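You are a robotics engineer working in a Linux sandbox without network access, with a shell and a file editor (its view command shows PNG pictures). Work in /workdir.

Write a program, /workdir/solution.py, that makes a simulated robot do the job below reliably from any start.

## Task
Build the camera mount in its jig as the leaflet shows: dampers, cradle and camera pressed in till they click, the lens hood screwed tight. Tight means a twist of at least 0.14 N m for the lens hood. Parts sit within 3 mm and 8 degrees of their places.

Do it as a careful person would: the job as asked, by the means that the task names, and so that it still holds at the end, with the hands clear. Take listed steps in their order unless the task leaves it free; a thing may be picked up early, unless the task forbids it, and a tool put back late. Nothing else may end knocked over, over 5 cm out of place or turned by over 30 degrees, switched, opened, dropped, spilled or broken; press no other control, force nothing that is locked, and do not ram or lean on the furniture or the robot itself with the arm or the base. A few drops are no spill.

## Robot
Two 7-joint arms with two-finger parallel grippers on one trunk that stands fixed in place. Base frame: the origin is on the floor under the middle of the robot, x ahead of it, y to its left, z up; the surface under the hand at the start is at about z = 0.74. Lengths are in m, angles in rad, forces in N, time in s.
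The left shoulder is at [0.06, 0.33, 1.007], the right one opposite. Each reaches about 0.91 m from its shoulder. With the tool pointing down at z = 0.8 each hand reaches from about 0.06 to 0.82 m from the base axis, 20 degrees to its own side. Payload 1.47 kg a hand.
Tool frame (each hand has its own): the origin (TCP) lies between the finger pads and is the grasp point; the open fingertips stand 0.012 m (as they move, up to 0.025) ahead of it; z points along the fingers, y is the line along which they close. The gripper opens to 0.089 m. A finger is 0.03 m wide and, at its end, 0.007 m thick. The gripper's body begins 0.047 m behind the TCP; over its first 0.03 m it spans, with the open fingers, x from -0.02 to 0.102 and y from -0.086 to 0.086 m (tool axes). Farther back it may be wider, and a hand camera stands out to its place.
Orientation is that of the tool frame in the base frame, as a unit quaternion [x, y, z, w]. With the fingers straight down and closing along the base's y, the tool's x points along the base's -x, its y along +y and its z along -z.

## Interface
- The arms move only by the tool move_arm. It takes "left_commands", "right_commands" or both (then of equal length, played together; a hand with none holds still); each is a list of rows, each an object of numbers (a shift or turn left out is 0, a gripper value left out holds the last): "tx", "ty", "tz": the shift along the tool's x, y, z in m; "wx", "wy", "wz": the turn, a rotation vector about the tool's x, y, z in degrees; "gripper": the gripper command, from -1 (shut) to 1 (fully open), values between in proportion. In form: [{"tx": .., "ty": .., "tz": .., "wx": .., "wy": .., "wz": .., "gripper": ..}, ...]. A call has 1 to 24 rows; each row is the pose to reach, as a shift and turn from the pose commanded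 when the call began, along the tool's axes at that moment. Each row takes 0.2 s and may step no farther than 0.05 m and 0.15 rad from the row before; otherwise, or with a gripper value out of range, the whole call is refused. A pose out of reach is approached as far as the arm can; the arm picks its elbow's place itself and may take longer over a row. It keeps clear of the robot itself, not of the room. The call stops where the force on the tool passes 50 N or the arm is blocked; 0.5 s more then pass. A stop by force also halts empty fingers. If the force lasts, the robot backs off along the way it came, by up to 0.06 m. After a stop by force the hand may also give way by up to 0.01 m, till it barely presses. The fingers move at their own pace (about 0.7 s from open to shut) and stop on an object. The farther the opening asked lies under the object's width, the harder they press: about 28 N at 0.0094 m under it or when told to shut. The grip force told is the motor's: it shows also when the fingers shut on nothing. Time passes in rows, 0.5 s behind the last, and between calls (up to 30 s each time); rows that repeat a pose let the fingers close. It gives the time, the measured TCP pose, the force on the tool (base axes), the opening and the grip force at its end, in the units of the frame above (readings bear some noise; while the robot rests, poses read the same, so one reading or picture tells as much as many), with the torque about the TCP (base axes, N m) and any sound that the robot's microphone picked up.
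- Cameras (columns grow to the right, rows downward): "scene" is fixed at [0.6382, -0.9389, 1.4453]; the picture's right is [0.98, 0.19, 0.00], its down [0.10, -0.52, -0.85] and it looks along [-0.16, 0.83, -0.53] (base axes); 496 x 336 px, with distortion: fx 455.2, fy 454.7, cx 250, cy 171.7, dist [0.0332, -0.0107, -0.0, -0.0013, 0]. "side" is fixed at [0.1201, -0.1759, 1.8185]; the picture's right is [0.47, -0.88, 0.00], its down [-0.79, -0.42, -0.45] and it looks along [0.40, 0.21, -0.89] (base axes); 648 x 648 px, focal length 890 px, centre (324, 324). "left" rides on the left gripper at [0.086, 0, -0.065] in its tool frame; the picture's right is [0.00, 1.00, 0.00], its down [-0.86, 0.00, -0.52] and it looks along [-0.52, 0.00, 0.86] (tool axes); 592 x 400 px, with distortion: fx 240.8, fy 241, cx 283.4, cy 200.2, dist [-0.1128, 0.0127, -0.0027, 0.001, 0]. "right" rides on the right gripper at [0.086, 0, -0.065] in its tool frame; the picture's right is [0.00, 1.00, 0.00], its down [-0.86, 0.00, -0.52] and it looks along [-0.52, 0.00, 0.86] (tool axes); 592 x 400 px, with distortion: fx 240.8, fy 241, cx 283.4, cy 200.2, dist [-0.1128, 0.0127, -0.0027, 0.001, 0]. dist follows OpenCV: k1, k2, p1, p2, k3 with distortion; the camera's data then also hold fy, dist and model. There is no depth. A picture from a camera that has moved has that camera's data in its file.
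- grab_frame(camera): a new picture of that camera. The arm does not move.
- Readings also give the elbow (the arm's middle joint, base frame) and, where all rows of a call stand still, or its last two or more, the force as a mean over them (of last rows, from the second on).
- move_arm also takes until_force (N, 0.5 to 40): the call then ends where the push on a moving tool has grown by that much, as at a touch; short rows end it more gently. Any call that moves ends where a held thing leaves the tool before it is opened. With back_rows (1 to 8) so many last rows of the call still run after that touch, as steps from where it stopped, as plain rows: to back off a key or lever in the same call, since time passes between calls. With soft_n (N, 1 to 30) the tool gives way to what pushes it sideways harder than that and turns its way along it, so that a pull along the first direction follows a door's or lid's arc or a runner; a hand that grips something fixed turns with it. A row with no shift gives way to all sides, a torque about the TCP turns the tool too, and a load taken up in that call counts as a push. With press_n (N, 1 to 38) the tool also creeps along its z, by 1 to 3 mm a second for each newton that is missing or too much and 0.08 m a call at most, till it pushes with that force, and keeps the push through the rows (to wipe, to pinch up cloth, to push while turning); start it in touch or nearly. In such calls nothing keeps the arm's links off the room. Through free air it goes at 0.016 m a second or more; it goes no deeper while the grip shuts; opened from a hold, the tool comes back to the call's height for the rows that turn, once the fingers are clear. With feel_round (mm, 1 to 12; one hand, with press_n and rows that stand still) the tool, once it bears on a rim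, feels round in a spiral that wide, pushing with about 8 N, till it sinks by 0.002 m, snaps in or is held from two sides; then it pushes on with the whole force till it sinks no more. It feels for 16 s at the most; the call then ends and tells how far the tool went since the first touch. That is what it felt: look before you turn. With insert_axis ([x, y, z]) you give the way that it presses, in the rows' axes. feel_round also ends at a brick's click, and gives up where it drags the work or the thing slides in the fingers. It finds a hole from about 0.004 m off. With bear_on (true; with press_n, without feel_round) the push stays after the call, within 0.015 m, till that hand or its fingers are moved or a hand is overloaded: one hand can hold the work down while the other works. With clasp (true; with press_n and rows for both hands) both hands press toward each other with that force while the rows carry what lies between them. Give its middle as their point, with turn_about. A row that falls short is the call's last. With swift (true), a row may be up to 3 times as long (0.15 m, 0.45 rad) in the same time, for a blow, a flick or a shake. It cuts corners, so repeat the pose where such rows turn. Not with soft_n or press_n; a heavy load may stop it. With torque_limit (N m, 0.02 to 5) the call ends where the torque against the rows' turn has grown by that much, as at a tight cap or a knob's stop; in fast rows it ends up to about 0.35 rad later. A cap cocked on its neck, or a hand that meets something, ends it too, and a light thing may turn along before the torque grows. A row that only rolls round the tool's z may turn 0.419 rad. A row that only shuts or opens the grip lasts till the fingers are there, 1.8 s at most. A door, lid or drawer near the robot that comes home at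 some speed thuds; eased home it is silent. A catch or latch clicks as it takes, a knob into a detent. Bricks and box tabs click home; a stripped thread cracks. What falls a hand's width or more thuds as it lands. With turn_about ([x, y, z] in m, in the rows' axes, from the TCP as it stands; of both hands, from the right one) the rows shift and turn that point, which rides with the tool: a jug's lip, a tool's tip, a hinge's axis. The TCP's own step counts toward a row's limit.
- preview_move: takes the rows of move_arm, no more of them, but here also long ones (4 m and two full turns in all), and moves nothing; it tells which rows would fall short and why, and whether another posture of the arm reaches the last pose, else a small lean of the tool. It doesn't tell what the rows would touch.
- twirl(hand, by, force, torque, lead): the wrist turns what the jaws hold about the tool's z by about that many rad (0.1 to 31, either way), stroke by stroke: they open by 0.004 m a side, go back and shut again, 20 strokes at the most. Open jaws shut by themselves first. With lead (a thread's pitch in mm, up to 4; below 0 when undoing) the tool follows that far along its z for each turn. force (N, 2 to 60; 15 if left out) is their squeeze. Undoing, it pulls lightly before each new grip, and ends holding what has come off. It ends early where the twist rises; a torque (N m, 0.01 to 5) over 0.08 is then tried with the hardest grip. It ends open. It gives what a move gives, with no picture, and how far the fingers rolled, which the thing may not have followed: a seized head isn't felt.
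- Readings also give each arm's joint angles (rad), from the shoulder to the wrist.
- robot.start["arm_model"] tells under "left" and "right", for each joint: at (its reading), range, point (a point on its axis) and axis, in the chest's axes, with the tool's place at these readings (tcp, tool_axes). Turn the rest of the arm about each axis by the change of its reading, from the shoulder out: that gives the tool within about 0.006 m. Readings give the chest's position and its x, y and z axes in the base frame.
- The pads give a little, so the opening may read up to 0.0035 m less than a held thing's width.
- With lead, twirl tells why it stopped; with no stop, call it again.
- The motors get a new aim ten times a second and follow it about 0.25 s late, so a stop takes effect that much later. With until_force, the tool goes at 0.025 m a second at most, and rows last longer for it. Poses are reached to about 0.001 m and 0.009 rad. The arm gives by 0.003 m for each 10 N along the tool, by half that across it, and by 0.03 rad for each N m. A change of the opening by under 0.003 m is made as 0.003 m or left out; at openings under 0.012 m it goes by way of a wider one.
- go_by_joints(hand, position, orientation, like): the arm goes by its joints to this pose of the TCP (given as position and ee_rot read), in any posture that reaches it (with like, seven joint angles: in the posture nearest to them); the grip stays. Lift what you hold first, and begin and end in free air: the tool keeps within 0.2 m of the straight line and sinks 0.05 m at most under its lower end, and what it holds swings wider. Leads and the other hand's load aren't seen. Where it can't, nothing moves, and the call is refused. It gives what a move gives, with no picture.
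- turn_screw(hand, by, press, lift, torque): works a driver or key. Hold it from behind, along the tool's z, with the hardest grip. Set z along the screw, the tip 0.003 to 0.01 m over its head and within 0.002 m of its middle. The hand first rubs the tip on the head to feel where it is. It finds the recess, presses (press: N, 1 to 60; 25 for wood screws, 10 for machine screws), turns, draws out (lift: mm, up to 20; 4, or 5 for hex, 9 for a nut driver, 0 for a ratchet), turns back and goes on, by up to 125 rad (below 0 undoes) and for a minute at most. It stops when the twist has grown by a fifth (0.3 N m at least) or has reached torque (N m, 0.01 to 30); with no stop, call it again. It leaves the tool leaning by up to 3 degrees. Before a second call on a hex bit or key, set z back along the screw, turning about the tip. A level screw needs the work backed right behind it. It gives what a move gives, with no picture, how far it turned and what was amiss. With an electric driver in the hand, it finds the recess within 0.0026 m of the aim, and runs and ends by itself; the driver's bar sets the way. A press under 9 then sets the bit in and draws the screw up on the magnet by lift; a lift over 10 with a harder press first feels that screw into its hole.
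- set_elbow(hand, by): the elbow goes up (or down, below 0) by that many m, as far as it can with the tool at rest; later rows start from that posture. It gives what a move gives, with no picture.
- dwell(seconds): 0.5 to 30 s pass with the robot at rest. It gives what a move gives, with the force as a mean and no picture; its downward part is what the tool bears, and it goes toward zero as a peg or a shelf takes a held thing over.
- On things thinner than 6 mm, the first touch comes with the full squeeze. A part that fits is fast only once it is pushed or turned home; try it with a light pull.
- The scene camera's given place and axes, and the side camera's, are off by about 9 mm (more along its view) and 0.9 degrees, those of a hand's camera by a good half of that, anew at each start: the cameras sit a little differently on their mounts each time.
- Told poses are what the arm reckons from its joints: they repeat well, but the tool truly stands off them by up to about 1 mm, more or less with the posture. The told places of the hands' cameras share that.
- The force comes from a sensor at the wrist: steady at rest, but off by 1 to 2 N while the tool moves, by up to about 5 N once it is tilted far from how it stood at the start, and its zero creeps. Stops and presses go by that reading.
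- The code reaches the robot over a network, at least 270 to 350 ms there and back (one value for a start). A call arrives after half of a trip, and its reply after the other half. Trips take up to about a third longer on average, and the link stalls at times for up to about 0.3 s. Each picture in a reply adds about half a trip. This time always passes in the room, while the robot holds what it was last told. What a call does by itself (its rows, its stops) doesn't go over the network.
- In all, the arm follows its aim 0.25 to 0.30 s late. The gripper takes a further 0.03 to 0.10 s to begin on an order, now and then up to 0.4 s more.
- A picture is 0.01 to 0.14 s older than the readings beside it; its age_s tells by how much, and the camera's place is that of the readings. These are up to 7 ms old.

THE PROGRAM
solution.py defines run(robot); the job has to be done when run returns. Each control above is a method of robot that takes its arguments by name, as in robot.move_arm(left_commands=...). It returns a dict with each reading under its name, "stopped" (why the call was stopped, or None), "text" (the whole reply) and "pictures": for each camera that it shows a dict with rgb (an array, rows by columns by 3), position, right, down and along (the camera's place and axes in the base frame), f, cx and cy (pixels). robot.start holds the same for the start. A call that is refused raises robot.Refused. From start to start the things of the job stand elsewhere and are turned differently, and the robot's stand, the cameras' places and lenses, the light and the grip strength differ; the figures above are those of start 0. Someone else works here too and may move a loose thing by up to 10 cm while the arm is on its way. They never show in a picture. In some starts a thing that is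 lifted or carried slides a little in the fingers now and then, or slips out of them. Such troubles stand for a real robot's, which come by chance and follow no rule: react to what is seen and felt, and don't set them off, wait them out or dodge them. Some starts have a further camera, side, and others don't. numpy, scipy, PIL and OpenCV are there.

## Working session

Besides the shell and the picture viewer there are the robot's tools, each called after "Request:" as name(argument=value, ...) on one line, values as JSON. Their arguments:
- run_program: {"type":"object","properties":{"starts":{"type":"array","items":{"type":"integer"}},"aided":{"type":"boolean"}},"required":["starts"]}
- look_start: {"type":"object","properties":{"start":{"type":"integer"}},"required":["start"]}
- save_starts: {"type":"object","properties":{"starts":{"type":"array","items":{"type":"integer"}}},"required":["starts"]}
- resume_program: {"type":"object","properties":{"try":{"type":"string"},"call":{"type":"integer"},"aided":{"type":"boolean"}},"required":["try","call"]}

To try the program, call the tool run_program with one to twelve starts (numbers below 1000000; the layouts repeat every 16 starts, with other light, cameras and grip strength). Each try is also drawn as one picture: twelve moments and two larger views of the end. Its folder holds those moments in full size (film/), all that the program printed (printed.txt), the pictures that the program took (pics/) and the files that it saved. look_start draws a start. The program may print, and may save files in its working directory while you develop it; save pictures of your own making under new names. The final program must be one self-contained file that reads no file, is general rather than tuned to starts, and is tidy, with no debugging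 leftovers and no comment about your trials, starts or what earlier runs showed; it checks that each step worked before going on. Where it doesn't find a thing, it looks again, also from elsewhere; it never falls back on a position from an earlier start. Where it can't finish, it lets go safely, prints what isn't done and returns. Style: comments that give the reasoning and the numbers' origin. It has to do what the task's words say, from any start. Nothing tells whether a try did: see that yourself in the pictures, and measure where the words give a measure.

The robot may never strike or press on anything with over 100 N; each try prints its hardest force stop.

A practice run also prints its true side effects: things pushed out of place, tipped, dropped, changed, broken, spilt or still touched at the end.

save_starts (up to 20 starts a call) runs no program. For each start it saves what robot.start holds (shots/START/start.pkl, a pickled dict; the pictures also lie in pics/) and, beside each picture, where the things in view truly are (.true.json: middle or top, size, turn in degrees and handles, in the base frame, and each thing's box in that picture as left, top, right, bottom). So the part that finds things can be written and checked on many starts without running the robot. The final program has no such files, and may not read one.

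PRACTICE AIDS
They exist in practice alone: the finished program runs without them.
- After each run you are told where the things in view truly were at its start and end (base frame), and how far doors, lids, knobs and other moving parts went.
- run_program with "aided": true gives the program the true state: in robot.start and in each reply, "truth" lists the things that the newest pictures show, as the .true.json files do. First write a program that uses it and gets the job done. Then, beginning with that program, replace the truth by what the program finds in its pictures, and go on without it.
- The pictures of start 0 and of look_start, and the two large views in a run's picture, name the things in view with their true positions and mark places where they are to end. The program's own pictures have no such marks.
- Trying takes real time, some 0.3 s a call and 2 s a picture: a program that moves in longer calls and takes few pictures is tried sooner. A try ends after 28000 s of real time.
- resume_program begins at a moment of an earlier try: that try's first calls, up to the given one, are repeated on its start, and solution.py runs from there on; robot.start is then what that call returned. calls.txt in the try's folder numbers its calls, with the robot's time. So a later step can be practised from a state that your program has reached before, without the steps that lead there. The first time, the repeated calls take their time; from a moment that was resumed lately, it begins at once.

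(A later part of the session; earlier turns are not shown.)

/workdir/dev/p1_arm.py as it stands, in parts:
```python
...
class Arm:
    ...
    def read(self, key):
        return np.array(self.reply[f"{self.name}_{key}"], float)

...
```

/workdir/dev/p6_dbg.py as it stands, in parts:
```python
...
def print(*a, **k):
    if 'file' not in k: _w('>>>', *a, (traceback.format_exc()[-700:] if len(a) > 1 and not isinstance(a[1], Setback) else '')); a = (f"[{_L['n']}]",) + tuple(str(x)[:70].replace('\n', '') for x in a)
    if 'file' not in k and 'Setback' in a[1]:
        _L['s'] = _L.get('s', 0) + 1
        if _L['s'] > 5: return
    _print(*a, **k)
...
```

```bash
cd /workdir && cat dev/p4_parts.py; diff bak039/p5_job.py dev/p5_job.py
```

```text
# ---------------------------------------------------------------- the parts

@dataclass(eq=False)
class Grasp:
    tool: np.ndarray                    # the tool's pose in the part's frame
    gap: float                          # what the shut fingers read
    opening: float
    cost: float
    use: str                            # "fit": it can be fitted so; "pass": handed over; "shift": only moved


def grasp(R, height, gap, slack, cost, use, across=0.0, depth=0.0):
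    """A grasp with the part's axis at `height` lying `depth` behind the fingertips and `across` off their middle.

    R is the tool's orientation; the fingers open `slack` wider than the part.  All in mm.
    """
    on_pads = [across * MM, 0, fingertip(gap * MM) - depth * MM]
    return Grasp(pose(UP * height * MM - R @ on_pads, R), gap * MM, (gap + slack) * MM, cost, use)


def side_grasps(height, *ways):
    """Grasps from above on a part that has fallen on its side, for (yaw, gap) pairs."""
    return [grasp(attitude(yaw, side * (90 + tilt)), height, gap, 14, 10 + abs(tilt) / 10, "shift", 0, 8)
            for yaw, gap in ways for side in (1, -1) for tilt in (0, 20, -20, 38, 60)]


def foot_grasps(yaw, height, gap, offsets=(0,)):
    """Grasps on a part that stands on its head, from which the other hand takes it by its top."""
    middle = [grasp(attitude(yaw, 180 + pitch), height - corner_drop(pitch), gap, 14, abs(pitch) / 5, "pass")
              for pitch in (0, 15, -15, 30, -30)]
    return [replace(each, tool=shifted(each.tool, [x * MM, 0, 0])) for each in middle for x in offsets]


def corner_drop(pitch):
    """How much lower (mm) than its middle the corner of a pitched fingertip, 30 mm wide, lies."""
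    return 15 * abs(np.sin(np.radians(pitch)))


@dataclass(eq=False)
class Kind:
    name: str
    colour: str                         # the map in which it is sought
    area: tuple                         # least and most of that colour which it shows, mm2
    patch: float                        # height of that patch's middle in the part's frame, mm
    layers: list                        # for fit()
    solid: list
    turn: int                           # it is the same when turned about its z by this
    rests: list                         # orientations to try in a fit
    grasps: list
    sure: float                         # a fit with a smaller share of its outline on edges is not it
    seats: list                         # its places in the plate's frame
    lead_in: float                      # how far over its seat it first meets its counterpart
    push: float                         # the most that it is pushed with: half again what it takes to click
    fallen: "Kind" = None               # the same part fallen over, if that takes other rests or layers

    @property
    def turns(self):
        return [pose(rotation=about("z", yaw)) for yaw in range(0, 360, self.turn)]

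    def posed(self, upward):
        """The description that suits the part when its axis has that upward component."""
        return self.fallen if self.fallen and upward < 0.5 else self


def tilted(degrees, step, axes="y"):
    """Orientations with that tilt, at every `step` of yaw."""
    return [about("z", yaw) @ about(axis, degrees)
            for axis in axes for yaw in range(0, 360 if degrees % 180 else 180, step)]


UPTURNED = about("x", 180)


# A standing damper is held by its upper stem with the fingertips 2 mm over the collar, which then
# takes the push.  A lying one is held by the ball, 9.5 mm off the pads' middle so that the stem
# stands free for the other hand; where that leaves no room, anyhow, to lay it in the open first.
DAMPER_GRASPS = (
    [grasp(attitude(0, pitch), COLLAR + 2 + 6.4 * np.tan(np.radians(abs(pitch))), 7, 17, abs(pitch) / 8, "fit")
     for pitch in (0, 10, -10, 20, -20, 30, -30)]
    + [grasp(attitude(0, side * 90 + tilt), BALL, 17.8, 12, cost, "pass" if across > 0 else "shift",
             side * across, depth)
       for side in (1, -1) for across in (9.5, 0, -9.5)
       for tilt, depth, cost in ((0, 6, 0), (0, 3.5, 3), (12, 4, 3), (-12, 4, 3), (25, 4, 5), (-25, 4, 5))]
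    + [grasp(attitude(0, 90) @ about("z", 90), 0, 39, 12, cost, "shift", across, depth)
       for across in (0, 9.5, -9.5) for depth, cost in ((6, 6), (3.5, 9))])
# The cradle is held across its pocket, the fingertips 2 mm over the flange.  Held along it, the
# fingers would be in the way of the dampers' stems, so that is only good for moving it.
# Upturned, it is held by one end of its flange, which leaves the middle to the other hand.
CRADLE_GRASPS = ([grasp(attitude(yaw, pitch), -1.5 + corner_drop(pitch), gap, 13, abs(pitch) / 4 + yaw / 30,
                        "shift" if yaw or abs(pitch) > 16 else "fit")
                  for yaw, gap in ((0, 45.1), (90, 63.1)) for pitch in (0, 8, -8, 16, -16, 25, -25)]
                 + foot_grasps(0, 2, 57.1, (37, -37)))
# The camera is held across its body, the fingertips 6 mm over where the cradle's walls will be.
CAMERA_GRASPS = ([grasp(attitude(yaw, pitch), -10 + corner_drop(pitch), gap, 14, abs(pitch) / 6 + yaw / 90, "fit")
                  for yaw, gap in ((0, 40), (90, 58)) for pitch in (0, 10, -10, 20, -20, 30, -30, 38, -38, 45, -45)]
                 + side_grasps(-9, (0, 40), (90, 58)) + foot_grasps(90, -10, 58))
# The hood is held with the fingertips 3.5 mm over the table.
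HOOD_GRASPS = ([grasp(attitude(0, pitch), -5.5 + corner_drop(pitch), 40.4, 14, abs(pitch) / 5, "fit")
                for pitch in (0, 12, -12, 22, -22, 32, -32)]
               + side_grasps(0, (0, 39.6)) + foot_grasps(0, 5.5, 40.4))


def seats(height, spots=((0, 0),)):
    return [pose(np.array([x, y, height]) * MM) for x, y in spots]


# The plate's holes lie 86 by 38 mm apart.  The seats' heights are those of the parts' middles when
# they are stacked as the leaflet shows; the hood's is on top of its thread, 2.4 mm over its end.
DAMPERS = Kind("damper", "blue", (130, 700), BALL, [("blue", DAMPER, [])], DAMPER, 15,
               tilted(0, 180) + tilted(90, 30), DAMPER_GRASPS, 0.75,
               seats(12, itertools.product((43, -43), (19, -19))), 8 * MM, 25)
CRADLES = Kind("cradle", "red", (2500, 9000), -3.5, [("red", CRADLE, [])], CRADLE, 180,
               tilted(0, 15), CRADLE_GRASPS, 0.7, seats(25.5), 13 * MM, 36)
CAMERAS = Kind("camera", "dark", (550, 2000), 18,
               [("dark", LENS, []), ("dark", BARREL, NOSE), ("pale", BODY, BARREL + NOSE),
                ("light", BODY_TOP, BARREL + NOSE)], BODY + BARREL + NOSE, 180,
               tilted(0, 15), CAMERA_GRASPS, 0.5, seats(48), 10 * MM, 35)
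HOODS = Kind("lens hood", "orange", (300, 2000), 0, [("orange", HOOD, [])], HOOD, 15,
             tilted(0, 180), HOOD_GRASPS, 0.6, seats(81), 2 * MM, 3)
CRADLES.fallen = replace(CRADLES, rests=tilted(180, 15))
# At 133 degrees the camera rests on a short edge and the rim of its lens.
CAMERAS.fallen = replace(CAMERAS, patch=-9, rests=tilted(90, 20, "xy") + tilted(133, 20) + tilted(180, 20),
                         layers=[("pale", BODY, BARREL + NOSE)])
HOODS.fallen = replace(HOODS, rests=tilted(90, 30) + [UPTURNED])
KINDS = (DAMPERS, CRADLES, CAMERAS, HOODS)      # in the leaflet's order


def patches(kind, view, level, known):
    """Lines of sight to the patches of a kind's colour and size that show whole and are no known thing."""
    mask = (view.maps[kind.colour] > (0.72 if kind is CAMERAS else 0.4)).astype(np.uint8)
    if kind is CAMERAS:                 # bridge the bright ring round the lens; drop holes and the plate's rim
        mask[np.abs(view.maps["warmth"]) > 0.35] = 0
        pixel = view.pixel(level + 30 * MM)
        mask = cv2.morphologyEx(mask, cv2.MORPH_CLOSE, disc(2.5 / pixel + 1))
        mask = cv2.morphologyEx(mask, cv2.MORPH_OPEN, disc(8 / pixel))
    _, labels, stats, _ = cv2.connectedComponentsWithStats(mask)
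    cut = set(labels[view.hand]) | set(labels[[0, -1]].ravel()) | set(labels[:, [0, -1]].ravel())
    rays = []
    for label in set(np.flatnonzero(stats[:, cv2.CC_STAT_AREA] > 15)) - cut - {0}:
        rim = cv2.convexHull(np.argwhere(labels == label)[:, ::-1].astype(np.int32))[:, 0]
        sight = view.rays(rim)
        if len(rim) < 3 or sight[:, 2].max() > -0.2:
            continue
        moments = cv2.moments(((level + 20 * MM - view.eye[2]) * sight[:, :2] / sight[:, 2:] / MM).astype(np.float32))
        if not moments["m00"]:
            continue
        ray = unit(np.array([moments["m10"] / moments["m00"] * MM, moments["m01"] / moments["m00"] * MM,
                             level + 20 * MM - view.eye[2]]))
        area = moments["m00"] * -ray[2]
        if kind.area[0] < area < kind.area[1] * 1.6 and not view.covers(known, view.eye + ray * 0.1):
            rays.append(ray)
    return rays


def sightings(kind, views, level, known):
    """The points in which lines of sight to a kind's patches meet, those that most views agree on first."""
    lines = [(view.eye, ray) for view in views for ray in patches(kind, view, level, known)]
    tolerance = (3 + np.sqrt(kind.area[0]) / 5) * MM    # a larger patch's middle shifts more with the view
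    found = []
    while len(lines) > 1:
        eyes, rays = (np.array(column) for column in zip(*lines))
        across = np.eye(3) - rays[:, :, None] * rays[:, None]
        options = []
        for i, j in itertools.combinations(range(len(lines)), 2):
            if angle(rays[i], rays[j]) > 10 and np.linalg.norm(eyes[i] - eyes[j]) > 0.02:
                point = np.linalg.solve(across[i] + across[j], across[i] @ eyes[i] + across[j] @ eyes[j])
                agree = np.linalg.norm(np.einsum("nij,nj->ni", across, point - eyes), axis=1) < tolerance
                if agree[i] and agree[j] and -0.01 < point[2] - level < 0.13:
                    options.append((agree.sum() - (point[2] - level), agree))    # of equals, the lower one
        if not options:
            break
        agree = max(options, key=lambda option: option[0])[1]
        found.append(np.linalg.solve(across[agree].sum(0), np.einsum("nij,nj->i", across[agree], eyes[agree])))
        lines = [line for line, used in zip(lines, agree) if not used]
    return found


def lowest(kind, P):
    return min(apply(P, piece)[:, 2].min() for piece in kind.solid)


def on_table(kind, spot, R, level):
    return pose(np.r_[spot[:2], level - lowest(kind, pose(rotation=R))], R)


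def measure(kind, views, point, level):
    """The pose of the part whose patch lies at `point`, or None if it has not the part's shape.

    It is taken to lie flat on the table unless a freer fit, which has more ways to err, is clearly better.
    """
    def best_fit(guesses, spread):
        best = None, 0
        for guess in guesses:
            if best[1] < 0.95:
                tried = fit(kind.layers, views, guess, spread, reach=14 if kind is CRADLES else 8)
                best = max(best, tried, key=lambda result: result[1])
        return best

    # A line of sight tells the place to about 6 mm; the rests lie up to 30 degrees apart.
    guesses = [pose(point - R[:, 2] * kind.patch * MM, R) for R in kind.rests]
    P, share = best_fit([on_table(kind, guess[:3, 3], guess[:3, :3], level) for guess in guesses],
                        (6, 6, 0.5, 0.01, 0.01, 15))
    if share < 0.85:
        free, free_share = best_fit(guesses, (6, 6, 5, 6, 6, 15))
        if free_share > share + 0.15 or share < kind.sure:
            P, share = free, free_share
    if share < kind.sure or not face_up(kind, views, P):
        return kind.fallen and measure(kind.fallen, views, point, level)
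    if kind is CAMERAS.fallen and P[2, 2] > -0.5:
        return barrel_end(views, P)
    return way_up(views, P) if kind is HOODS else P


def black(views, points):
    """Whether the points show darker than a shadow does, in all views."""
    return all(np.median(view.sample(view.maps["dark"], view.project(points))) > 0.75 for view in views)


def face_up(kind, views, P):
    """Whether a camera shows its lens, or a cradle the walls of its pocket.

    Along a wall the red steps by 15 % or more within 2 mm; on the plain underside by 3 % at most.
    """
    if kind is CRADLES:
        pocket = apply(P, np.moveaxis(np.mgrid[-33:34:2, -24:25:2, :1], 0, -1)[:, :, 0] * MM)
        reds = [view.sample(view.maps["red"], view.project(pocket)) for view in views]
        return any(np.abs(np.diff(np.median(red, axis))).max() > 0.07 * np.median(red)
                   for red in reds for axis in (0, 1))
    return kind is not CAMERAS or black(views, apply(P, LENS[0] * [0.6, 0.6, 1]))


def barrel_end(views, P):
    """A lying camera's pose with its black barrel at the right end of the body; None if neither end has one."""
    return next((guess for guess in (P, P @ pose((0, 0, -18 * MM), UPTURNED))
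                 if black(views, apply(guess, [UP * 17 * MM]) + UP * 17 * MM)), None)


def way_up(views, P):
    """A hood's pose with its mouth at the right end: inside, that shows a radius of 17.4 mm, its foot 16.3."""
    P = P if P[2, 2] > 0 else P @ pose(rotation=UPTURNED)
    beyond = []
    for view in views:
        _, pixels, normals = view.outline(moved(P, [lathed((16.8, 9))]), view.fingers)
        beyond += list(view.edges("dark", pixels, normals, 3)[0])
    return P if sum(beyond) >= 0 else P @ pose(rotation=UPTURNED)
46a47
>         self.unclicked = None           # the seat of the last of them, if it went in without a click
272a274,277
>     def plate_edge(self):
>         """One more such layer, till the cradle shades it."""
>         return [("dark", PLATE, CLAMPS + self.built())] if self.open_seats(CRADLES) else []
> 
275,276c280,281
<         outline = [("dark", PLATE, CLAMPS + self.built())] if self.open_seats(CRADLES) else []
<         plate, share = fit(self.landmarks() + outline, views, self.plate, (1.5, 1.5, 0.5, 0.01, 0.01, 1), reach=5)
---
>         layers = self.landmarks() + self.plate_edge()
>         plate, share = fit(layers, views, self.plate, (1.5, 1.5, 0.5, 0.01, 0.01, 1), reach=5)
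302,303c307,308
<         That is a hood which has had no turn yet.  What clicked is fast unless it was heard to
<         pop out, and must not be pulled at: the plate would come out of the jig with it.
---
>         That is one which has neither clicked nor been turned.  Any other is fast unless it was heard
>         to pop out, and must not be pulled at: the plate would come out of the jig with it.
307c312
<                    if kind is self.fitted[-1][0] and (popped or kind is HOODS and not self.screwed)]
---
>                    if kind is self.fitted[-1][0] and (popped or seat is self.unclicked and not self.screwed)]
317a323,326
>         if not measured:                                # a fallen part may hide it; only a clear fit elsewhere counts
>             plate, share = fit(self.landmarks() + self.plate_edge(), views, self.plate, (10, 10, 4, 3, 3, 8), reach=24)
>             if share > 0.6 and not near(plate, self.jig, 5 * MM, 4):
>                 raise Setback("the assembly is not in its jig")
443,444c452,457
<         """Measure the part in the fingers, where it may have slid; returns the picture."""
<         load, view = arm.load, arm.look()
---
>         """Measure the part in the fingers, where it may have slid down; returns the picture.
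> 
>         Too little of it shows to tell a swing from a slide.  The flat pads keep it from swinging
>         unless it is pushed, so the fit is only free along the way that its weight pulls it.
>         """
>         load, kind, view = arm.load, arm.load.kind, arm.look()
446,449c459,463
<             raise Setback(f"the {load.kind.name} has slipped")
<         # Over the dark assembly the camera's body is told by its lightness.  Little of a held part
<         # shows, so each guess of how far it slid down and swung between the pads is tried by itself.
<         layers = [("light" if name == "pale" else name, *rest) for name, *rest in load.kind.layers]
---
>             raise Setback(f"the {kind.name} has slipped")
>         # Over the dark assembly the camera's body is told by its lightness; a damper's stem is in the fingers' shade.
>         layers = [("light" if name == "pale" else name, *rest) for name, *rest in kind.layers]
>         layers = [("blue", DAMPER[:-1], DAMPER[-1:])] if kind is DAMPERS else layers
>         gripped, closing, out = view.tool @ load.place, view.tool[:3, 1], way_out(view.tool)
451,454c465,467
<         for swung, slid in itertools.product((0, 6, -6, 14, -14), (0, 3, 6, 10)):
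<             guess = shifted(view.tool @ pose(rotation=about("y", swung)) @ load.place, -way_out(view.tool) * slid * MM)
<             spread = (0.4, 0.3, 0.8, 0.1, 0.7, 0.1) if P is None else (0.8, 0.3, 2, 0.1, 3, 0.1)
<             tried = fit(layers, [view], guess, spread, view.tool[:3, :3], 4)
---
>         for slid in (0, 3, 6, 10):
>             tried = fit(layers, [view], shifted(gripped, -out * slid * MM), (0.4, 0.3, 1, 0.1, 0.7, 0.1),
>                         np.c_[np.cross(closing, out), closing, out], 4)
457c470
<             if share > 0.9 * load.kind.sure:
---
>             if share > 0.9 * kind.sure:
459,460c472,476
<         if share < 0.6 * load.kind.sure:
<             raise Setback(f"the {load.kind.name} is not seen in the fingers")
---
>         if share < 0.6 * kind.sure:
>             # Pitched fingers leave too little of a damper in sight for a fit, as long as it has not slid.
>             if kind is not DAMPERS or len(view.outline(moved(gripped, DAMPER[:-1]), view.fingers)[0]) >= 10:
>                 raise Setback(f"the {kind.name} is not seen in the fingers")
>             P = gripped
462c478
<         view.fingers += moved(P, load.kind.solid)
---
>         view.fingers += moved(P, kind.solid)
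593a610,617
>     def comes_free(self, arm, seat):
>         """Lift the load by 5 mm, less than the jig's clamps are high, and see that the plate stays down."""
>         arm.settle(shifted(arm.tool, UP * 5 * MM))
>         view = arm.look()
>         view.fingers += moved(view.tool @ arm.load.place, arm.load.kind.solid)
>         plate, share = fit(self.landmarks() + self.plate_edge(), [view], self.plate, (0.5, 0.5, 3, 1, 1, 0.3))
>         return share < 0.6 or ((plate - self.plate) @ seat)[2, 3] < 2.5 * MM
> 
606,622c630,644
<         arm.clicked = False
<         for _ in range(3):
<             self.see_load(arm)
<             arm.line(over_rim(0.005), 0.012)
<             drift = self.drift(self.see_load(arm))
<             arm.settle(shifted(over_rim(0.005), drift))
<             unloaded = arm.force
<             arm.feel(-UP * (kind.lead_in + 0.007), 1.3 * MM)
<             # A part that bears on the rim feels round for its hole; failing that, it is lifted and aimed anew.
<             if self.press(arm, unloaded, height, kind.push) > 5 * MM and not arm.clicked:
<                 arm.rows([np.eye(4)] * 3, press_n=10, feel_round=3.5, insert_axis=(arm.tool[:3, :3].T @ -UP).tolist())
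<                 self.press(arm, unloaded, height, kind.push)
<             if arm.clicked or kind is HOODS:            # the hood is only set on its thread
<                 break
<             arm.line(shifted(arm.tool, UP * 0.03), 0.012)
<         else:
<             raise Setback(f"the {kind.name} did not click")
---
>         arm.clicked, unloaded = False, arm.force
>         self.see_load(arm)
>         arm.line(over_rim(0.005), 0.012)
>         drift = self.drift(self.see_load(arm))
>         arm.settle(shifted(over_rim(0.005), drift))
>         arm.feel(-UP * (kind.lead_in + 0.007), 1.3 * MM)
>         if self.press(arm, unloaded, height, kind.push) > 5 * MM and not arm.clicked:       # it bears on the rim
>             arm.rows([np.eye(4)] * 3, press_n=10, feel_round=3.5, insert_axis=(arm.tool[:3, :3].T @ -UP).tolist())
>             self.press(arm, unloaded, height, kind.push)
>         if not arm.clicked and kind is not HOODS:       # the hood is only set on its thread
>             # A part that comes free is gripped anew, since the push may have swung it.  One that doesn't
>             # is wedged in its hole: lifted farther it would carry the plate off, so it gets the hardest push.
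>             if self.comes_free(arm, seat):
>                 raise Setback(f"the {kind.name} did not click")
>             self.press(arm, unloaded, np.inf, CRADLES.push)
624a647
>         self.unclicked = None if arm.clicked else hold.seat
```

```bash
cd /workdir && for s in 4008 4013; do echo == $s; grep -n -B7 -A5 "blocked" runs/043_start$s/trace.txt | cut -c1-230 | head -32; done; echo; grep -h "STOP" runs/03*/trace.txt runs/04*/trace.txt | sed 's/.*STOP //' | cut -c1-60 | sed 's/[0-9.]\+/N/g' | sort | uniq -c | sort -rn | head -20
```

```text
== 4008
245-[ 189  360.3]    . l nudge<press<_p<insert<_i<mount<_m p[610.4 -67.4 813.3] F[-2.  1. 20.] Tz0.02 g7.3 q3 0.03 q7 0.11  
246-[ 190  361.9]    . l nudge<press<_p<insert<_i<mount<_m p[610.3 -67.3 813.2] F[ 0.6 -1.1 22. ] Tz0.02 g7.3 q3 0.03 q7 0.11  
247-[ 191  363.7]    . l nudge<press<_p<insert<_i<mount<_m p[610.2 -67.3 813.2] F[-0.2  0.4 25.7] Tz0.02 g7.3 q3 0.03 q7 0.11  
248-[ 192  365.4]    . l nudge<press<_p<insert<_i<mount<_m p[610.1 -67.2 812.3] F[-0.6  0.1 27.1] Tz0.03 g7.3 q3 0.03 q7 0.11  
249-[ 193  367.1]    . l nudge<press<_p<insert<_i<mount<_m p[610.  -67.3 810.5] F[ 1.  -0.9 27.7] Tz0.03 g7.3 q3 0.03 q7 0.11  
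250-[ 194  368.8]    . l nudge<press<_p<insert<_i<mount<_m p[610.  -67.2 810.4] F[ 0.3 -1.  31.3] Tz0.03 g7.3 q3 0.03 q7 0.11  
251-[ 195  370.5]    . l nudge<press<_p<insert<_i<mount<_m p[609.9 -67.2 810.3] F[-0.4  0.4 35. ] Tz0.02 g7.3 q3 0.03 q7 0.11  
252:[ 196  372.6]    . l nudge<press<_p<insert<_i<mount<_m p[609.5 -67.  810.4] F[-0.5 -0.1 37.5] Tz0.0 g7.3 q3 0.03 q7 0.11  STOP stopped in row 4 (left hand): the arm was blocked; the commanded pose is now the measured one
253:[ 196  372.6] >>> Setback: the left arm was stopped (stopped in row 4 (left hand): the arm was blocked; the commanded pose is now the measured one) 
254-[ 197  374.1]    . l recover p[610.  -67.3 810.4] F[-1.9  0.7  2.4] Tz0.0 g7.3 q3 0.03 q7 0.11  
255-[ 197  374.1] SETDOWN left damper grasp ? fit cost 2.5 roll -2 lean 2 [410.    0.  760.5]
256-[ 198  375.7]    . l line<travel<set_down<put_away<recover p[610.1 -66.7 856.2] F[ 0.2 -0.4 -1. ] Tz0.0 g7.3 q3 0.04 q7 0.11  
257-[ 199  378.2]    . l line<travel<set_down<put_away<recover p[409.3   1.1 858. ] F[ 0.1 -0.7 -0.7] Tz0.0 g7.3 q3 0.14 q7 -0.01  
258-[ 200  379.7]    . l line<set_down<put_away<recover p[408.8   0.7 819.9] F[ 0.3 -0.3 -0.7] Tz0.0 g7.3 q3 0.14 q7 0.01  
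== 4013
103-[  83  158.5]    . l nudge<press<_p<insert<_i<mount<_m p[645.3  -0.9 812.4] F[-0.1  1.  19.5] Tz-0.03 g7.3 q3 0.26 q7 0.15  
104-[  84  160.2]    . l nudge<press<_p<insert<_i<mount<_m p[644.9  -0.8 812.5] F[ 0.1  1.2 22.6] Tz-0.03 g7.3 q3 0.26 q7 0.15  
105-[  85  161.8]    . l nudge<press<_p<insert<_i<mount<_m p[644.9  -0.8 812.4] F[-0.9  1.2 25.9] Tz-0.04 g7.3 q3 0.26 q7 0.15  
106-[  86  163.4]    . l nudge<press<_p<insert<_i<mount<_m p[644.9  -0.7 810.8] F[ 1.   0.5 26.4] Tz-0.04 g7.3 q3 0.26 q7 0.15  
107-[  87  165.1]    . l nudge<press<_p<insert<_i<mount<_m p[645.   -0.6 810.2] F[ 1.   0.  28.2] Tz-0.02 g7.3 q3 0.26 q7 0.15  
108-[  88  166.8]    . l nudge<press<_p<insert<_i<mount<_m p[644.9  -0.6 810. ] F[ 1.7 -0.  31.3] Tz-0.03 g7.3 q3 0.26 q7 0.15  
109-[  89  168.4]    . l nudge<press<_p<insert<_i<mount<_m p[644.9  -0.6 809.9] F[-0.7  1.5 35.6] Tz-0.03 g7.3 q3 0.26 q7 0.15  
110:[  90  170.6]    . l nudge<press<_p<insert<_i<mount<_m p[644.   -0.2 809.9] F[ 1.4  0.1 37.8] Tz-0.01 g7.3 q3 0.26 q7 0.15  STOP stopped in row 4 (left hand): the arm was blocked; the commanded pose is now the measured one
111:[  90  170.6] >>> Setback: the left arm was stopped (stopped in row 4 (left hand): the arm was blocked; the commanded pose is now the measured one) 
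112-[  91  171.9]    . l recover p[644.6  -0.5 810.1] F[-1.8  1.3  2.8] Tz0.0 g7.3 q3 0.26 q7 0.15  
113-[  91  171.9] SETDOWN left damper grasp ? fit cost 3.9 roll -0 lean 10 [410.  -20.  760.7]
114-[  92  173.4]    . l line<travel<set_down<put_away<recover p[644.9  -0.8 856.5] F[ 0.   0.6 -0.7] Tz-0.03 g7.3 q3 0.28 q7 0.14  
115-[  93  175.9]    . l line<travel<set_down<put_away<recover p[407.2 -15.9 856.7] F[ 0.1  0.4 -0.6] Tz-0.01 g7.3 q3 0.47 q7 0.07  
116-[  94  177.5]    . l line<set_down<put_away<recover p[407.3 -16.1 820. ] F[-0.1 -0.1 -0.7] Tz0.0 g7.3 q3 0.43 q7 0.15  

    256 stopped in row N (left hand): the force on the tool changed
    162 stopped in row N (right hand): the force on the tool change
     92 stopped in row N (right hand): the force on the tool changed
     64 stopped in row N (left hand): the force on the tool changed 
     62 the twist at the wrist rose to the torque asked for
     18 stopped in row N (right hand): it sank and bears again, or i
     16 stopped in row N (right hand): the held thing left the tool;
     12 stopped in row N (left hand): the held thing left the tool; 
      5 stopped in row N (left hand): the held thing left the tool;
      3 stopped in row N (right hand): the held thing left the tool
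      2 stopped in row N (left hand): the arm was blocked; the comma
      2 stopped in row N (left hand): it sank and bears again, or is
```

```bash
cd /workdir && ls runs | sed 's/_start.*//' | sort | uniq -c | tr '\n' ' '; echo; python3 - <<'E'
import glob,re,collections,numpy as np
# force at the click and 'short' statistics over the logged presses
D=collections.defaultdict(list)
for f in sorted(glob.glob('runs/*/trace.txt')):
    run=int(f.split('/')[1][:3])
    if run<25 or run>=43: continue
    L=open(f).read().split('\n')
    for i,l in enumerate(L):
        m=re.search(r'PRESSED (damper|cradle|camera|lens hood) (True|False) (\S+)',l)
        if m:
            fs=[]
            j=i-1
            while j>0 and 'CONTACT' not in L[j]:
                k=re.search(r'F\[\s*(\S+)\s+(\S+)\s+([^\s\]]+)',L[j])
                if k: fs.append(float(k.group(3)))
                j-=1
            D[m.group(1),m.group(2)].append((float(m.group(3)),max(fs or [0]),f.split('/')[1]))
for k,v in sorted(D.items()):
    a=np.array([x[:2] for x in v]); print(k,len(v),'short pct',np.percentile(a[:,0],[0,5,50,95,100]).round(1),'F',np.percentile(a[:,1],[0,5,50,95,100]).round(1))
    if k[1]=='False' and k[0]!='lens hood': print('   ',v)
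E
```

```text
      1 002       1 004       1 005       1 006       1 007       1 008       1 009       1 010       2 011      10 012       4 013       1 014       1 015       1 016       1 017       1 018      12 019      12 020      12 021       6 022      12 023       1 024      12 025      12 026       6 027       6 028      12 029      12 030       4 031       3 032      12 033      12 034       5 035      12 036       2 037      12 038      12 039       1 040       1 042       6 043 
('camera', 'False') 41 short pct [ 2.3  3.4  8.7 11.  13.5] F [ 1.6  4.9  7.  33.8 34.6]
    [(9.3, 7.0, '025_start298'), (10.4, 7.4, '026_start304'), (9.6, 7.3, '026_start318'), (2.3, 33.5, '028_start320'), (3.4, 33.8, '028_start320'), (5.1, 6.2, '028_start320'), (5.6, 6.8, '028_start324'), (5.0, 5.8, '028_start324'), (5.5, 9.6, '028_start324'), (3.4, 34.6, '028_start324'), (5.3, 10.0, '028_start324'), (6.3, 6.6, '028_start325'), (5.2, 7.4, '028_start325'), (5.6, 5.9, '028_start325'), (9.3, 7.0, '029_start306'), (8.3, 7.5, '029_start307'), (13.5, 7.0, '029_start310'), (8.7, 6.1, '029_start314'), (9.3, 7.6, '029_start329'), (8.9, 4.6, '029_start333'), (9.8, 6.4, '030_start327'), (9.2, 8.3, '030_start331'), (8.5, 6.8, '030_start334'), (11.0, 10.0, '030_start335'), (11.4, 5.9, '030_start336'), (9.5, 9.6, '030_start343'), (6.0, 5.2, '031_start336'), (3.3, 33.8, '031_start336'), (7.5, 5.7, '031_start336'), (6.3, 4.9, '031_start336'), (6.1, 5.5, '031_start336'), (3.6, 33.6, '031_start336'), (10.1, 7.4, '031_start341'), (9.0, 7.1, '032_start341'), (10.4, 6.7, '033_start355'), (10.4, 6.4, '034_start365'), (9.5, 7.6, '034_start401'), (10.7, 6.6, '034_start403'), (6.7, 1.6, '034_start403'), (10.6, 6.7, '034_start403'), (10.3, 7.1, '037_start2016')]
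('camera', 'True') 96 short pct [-2.7 -1.1  0.2  1.6  3.7] F [14.3 17.3 19.  21.5 30.2]
('cradle', 'False') 8 short pct [-6.2 -2.1  6.   6.5  6.6] F [ 0.6  2.4  6.4 26.4 36.5]
    [(5.8, 7.7, '026_start309'), (6.4, 0.6, '026_start309'), (6.0, 6.6, '026_start319'), (-6.2, 36.5, '026_start319'), (6.6, 6.7, '026_start319'), (6.0, 5.6, '026_start319'), (6.2, 6.3, '026_start319'), (5.5, 6.2, '026_start319')]
('cradle', 'True') 104 short pct [-2.4 -1.7 -0.8 -0.2  0.6] F [16.8 19.1 21.  22.8 23.5]
('damper', 'False') 7 short pct [ 5.4  5.8  9.5 11.3 11.7] F [ 7.2  7.4  8.  16.3 19.4]
    [(5.4, 7.2, '026_start309'), (10.3, 9.2, '026_start311'), (7.4, 9.0, '030_start326'), (6.7, 8.0, '030_start328'), (9.5, 8.0, '030_start340'), (9.5, 7.8, '035_start340'), (11.7, 19.4, '042_start4008')]
('damper', 'True') 439 short pct [-3.4 -0.9  0.7  2.2  3.7] F [ 0.2 13.1 15.  17.2 22.1]
('lens hood', 'False') 91 short pct [-4.8 -2.6 -1.4  0.2  2.1] F [-0.8  2.7  4.8  6.7  7.5]
```

```bash
cd /workdir && for s in 309 319; do echo == $s; grep -n "PRESSED cradle\|CONTACT cradle\|>>>\|PICK.*cradle\|see_load.*cradle\|FOUND cradle" runs/026_start$s/trace.txt | cut -c1-200 | head -30; done; ls runs/026_start319 runs/026_start309; cat runs/026_start319/printed.txt | head -20
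```

```text
== 309
76:[  61  129.6] >>> Setback: the right arm was stopped (test drop damper) 
125:[ 101  208.5] >>> Setback: the left arm was stopped (test drop damper) 
307:[ 232  470.0] >>> Setback: the fingers missed the damper 
464:[ 358  708.7] FOUND cradle at [497.1   6.3 747. ] tilt 0.0 ERR [ 0.1  0.3 -0. ] truetilt 0 yaw 0.4
465:[ 358  708.7] PICK right cradle grasp 0 fit cost 4.4 roll -12 lean 0
486:[ 374  746.4] >>> Setback: the right arm was stopped (test drop cradle) 
512:[ 398  793.9] FOUND cradle at [537.9 -34.5 751.1] tilt 5.7 ERR [-0.1 -0.5  0.1] truetilt 6 yaw 0.3
518:[ 402  801.0] PICK right cradle grasp 2 fit cost 17.9 roll 33 lean 8
535:[ 414  824.1] >>> Setback: the right arm was stopped (test drop cradle) 
560:[ 437  865.2] FOUND cradle at [561.1 -40.3 761.5] tilt 34.1 ERR [ 0.1 -0.3 -0.5] truetilt 34 yaw -0.1
570:[ 445  884.4] PICK left cradle grasp 0 fit cost 13.0 roll -55 lean 34
586:[ 457  907.0]   fit see_load share 1.00 moved [ 0.1 -0.3 -0.1] turn [0.4 0.  0. ] cradle at [631.4 -60.8 835.1] tilt 0.4 ERR [0.4 0.2 0.1] truetilt 0 yaw -0.3
589:[ 459  909.3]   fit see_load share 0.99 moved [ 0.1 -0.1  0.5] turn [-0.  0.  0.] cradle at [630.8 -60.1 810.6] tilt 0.1 ERR [ 0.8 -0.1  0.6] truetilt 1 yaw 0.2
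594:[ 462  916.1] CONTACT cradle [-0.2 -0.5  6. ]
598:[ 465  921.2] PRESSED cradle False 5.8 [-0.6 -0.2  6. ]
600:[ 466  929.0] CONTACT cradle [-1.4  0.4  6.4]
602:[ 467  930.5] PRESSED cradle False 6.4 [-1.5  0.5  6.4]
605:[ 469  932.2]   fit see_load share 1.00 moved [ 0.  -0.3 -4.5] turn [0.4 0.  0. ] cradle at [629.8 -59.6 824.1] tilt 0.5 ERR [ 0.8 -0.6  1.1] truetilt 1 yaw -0.4
608:[ 471  934.4]   fit see_load share 1.00 moved [-0.   0.2 -0.2] turn [-0.2  0.   0. ] cradle at [632.  -60.5 809.6] tilt 0.5 ERR [ 1.  -0.5  0.6] truetilt 1 yaw 0.1
613:[ 474  942.0] CONTACT cradle [-0.3 -0.8  1.5]
622:[ 482  956.2] PRESSED cradle True -0.8 [-0.5 -0.4 -0.4]
662:[ 513 1011.0] >>> Setback: the right arm was stopped (test drop camera) 
756:[ 587 1145.8] >>> Setback: the right arm was stopped (test drop lens hood) 
869:[ 682 1402.8] >>> The camera mount is built. 
870:[ 682 1402.8] >>> sim 1403 s, cpu 86 s, 166 views 
== 319
70:[  56  116.2] >>> Setback: the left arm was stopped (test drop damper) 
139:[ 114  234.5] >>> Setback: the right arm was stopped (test drop damper) 
376:[ 303  569.5] FOUND cradle at [ 491.6 -225.4  747.1] tilt 0.0 ERR [ 0.6 -0.4  0.1] truetilt 0 yaw 0.0
382:[ 307  576.1] PICK right cradle grasp 0 fit cost 4.8 roll 63 lean 0
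397:[ 317  598.5] >>> Setback: the right arm was stopped (test drop cradle) 
422:[ 340  640.3] FOUND cradle at [592.2 -42.8 775.5] tilt 30.0 ERR [ 1.2 -0.8  0.5] truetilt 30 yaw 0.1
431:[ 347  658.1] PICK left cradle grasp 0 fit cost 8.9 roll -58 lean 30
447:[ 358  679.4] >>> Setback: the left arm was stopped (test drop cradle) 
471:[ 380  719.8] FOUND cradle at [609.5   7.5 784.8] tilt 21.8 ERR [ 0.5 -0.5  1.8] truetilt 21 yaw -0.1
488:[ 393  741.6] PICK left cradle grasp 1 fit cost 21.5 roll -63 lean 19
505:[ 406  762.9]   fit see_load share 0.97 moved [-0.1  0.6 -0.4] turn [ 0.4  0.1 -0. ] cradle at [630.7  40.1 835.5] tilt 0.5 ERR [0.7 0.1 1.5] truetilt 1 yaw -0.3
508:[ 408  765.1]   fit see_load share 0.97 moved [-0.1  0.1 -0. ] turn [ 0.2  0.  -0. ] cradle at [631.8  40.7 810.7] tilt 0.2 ERR [-0.2 -0.3  0.7] truetilt 1 yaw 0.1
512:[ 410  770.1] CONTACT cradle [-0.2 -0.4  7.3]
516:[ 413  775.1] PRESSED cradle False 6.0 [-0.6 -0.6  6.5]
518:[ 414  792.5] CONTACT cradle [ 1.1 -1.7  3.4]
532:[ 427  815.0] PRESSED cradle False -6.2 [-5.2 -5.2 -5.7]
536:[ 430  817.9]   fit see_load share 0.38 moved [-1.   0.8 -0.9] turn [ 0.6  0.  -0.1] cradle at [624.8  34.8 816.5] tilt 1.3 ERR [-0.2 -0.2  1.5] truetilt 17 yaw 0.1
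537:[ 430  817.9]   fit see_load share 0.54 moved [ 0.3  2.6 -4.2] turn [6.2 0.1 0.1] cradle at [626.1  36.5 810.2] tilt 6.6 ERR [ 1.1  1.5 -4.8] truetilt 17 yaw 0.3
538:[ 430  817.9]   fit see_load share 0.99 moved [0.3 0.5 4.6] turn [17.4  0.3  0.2] cradle at [626.2  34.4 816. ] tilt 17.8 ERR [ 1.2 -0.6  1. ] truetilt 17 yaw 0.4
541:[ 432  820.1]   fit see_load share 1.00 moved [-0.  -0.   0.1] turn [ 0.1 -0.  -0. ] cradle at [630.   39.7 810.8] tilt 0.3 ERR [ 1.  -0.3  0.8] truetilt 0 yaw 0.0
546:[ 435  826.4] CONTACT cradle [0.2 0.1 7.3]
550:[ 438  831.3] PRESSED cradle False 6.6 [ 0.5 -0.6  6.9]
552:[ 439  848.6] CONTACT cradle [ 2.4 -1.8  6. ]
554:[ 440  850.0] PRESSED cradle False 6.0 [ 2.1 -2.   5.9]
557:[ 442  851.6]   fit see_load share 1.00 moved [ 0.  -0.  -0.2] turn [ 0.8 -0.  -0. ] cradle at [631.5  36.8 825. ] tilt 0.7 ERR [ 0.5 -0.2  1. ] truetilt 0 yaw -0.1
560:[ 444  853.7]   fit see_load share 1.00 moved [-0.  0. -0.] turn [-0.1 -0.   0. ] cradle at [630.6  39.1 810.5] tilt 0.3 ERR [0.6 0.1 0.5] truetilt 0 yaw -0.1
565:[ 447  860.0] CONTACT cradle [0.3 0.6 6.7]
569:[ 450  864.9] PRESSED cradle False 6.2 [-0.5  1.1  6.6]
571:[ 451  882.3] CONTACT cradle [ 2.2 -0.9  5.5]
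573:[ 452  883.8] PRESSED cradle False 5.5 [ 2.2 -1.   5.5]
runs/026_start309:
calls.txt
film
film.png
log.pkl
pics
printed.txt
solution.py
trace.txt

runs/026_start319:
calls.txt
film
film.png
log.pkl
pics
printed.txt
solution.py
trace.txt
[56] Setback: the left arm was stopped (test drop damper)
[114] Setback: the right arm was stopped (test drop damper)
[317] Setback: the right arm was stopped (test drop cradle)
[358] Setback: the left arm was stopped (test drop cradle)
[453] Setback: the cradle did not click
[454] Setback: the left hand has no free way
[455] Setback: the left hand has no free way
[456] Setback: the left hand has no free way
[457] Setback: the left hand has no free way
[458] Setback: the left hand has no free way
[459] Setback: the left hand has no free way
[460] Setback: the left hand has no free way
[461] Setback: the left hand has no free way
[462] Setback: the left hand has no free way
[463] Setback: the left hand has no free way
[464] Setback: the left hand has no free way
[465] Setback: the left hand has no free way
[466] Setback: the left hand has no free way
[467] Setback: the left hand has no free way
[468] Setback: the left hand has no free way
```

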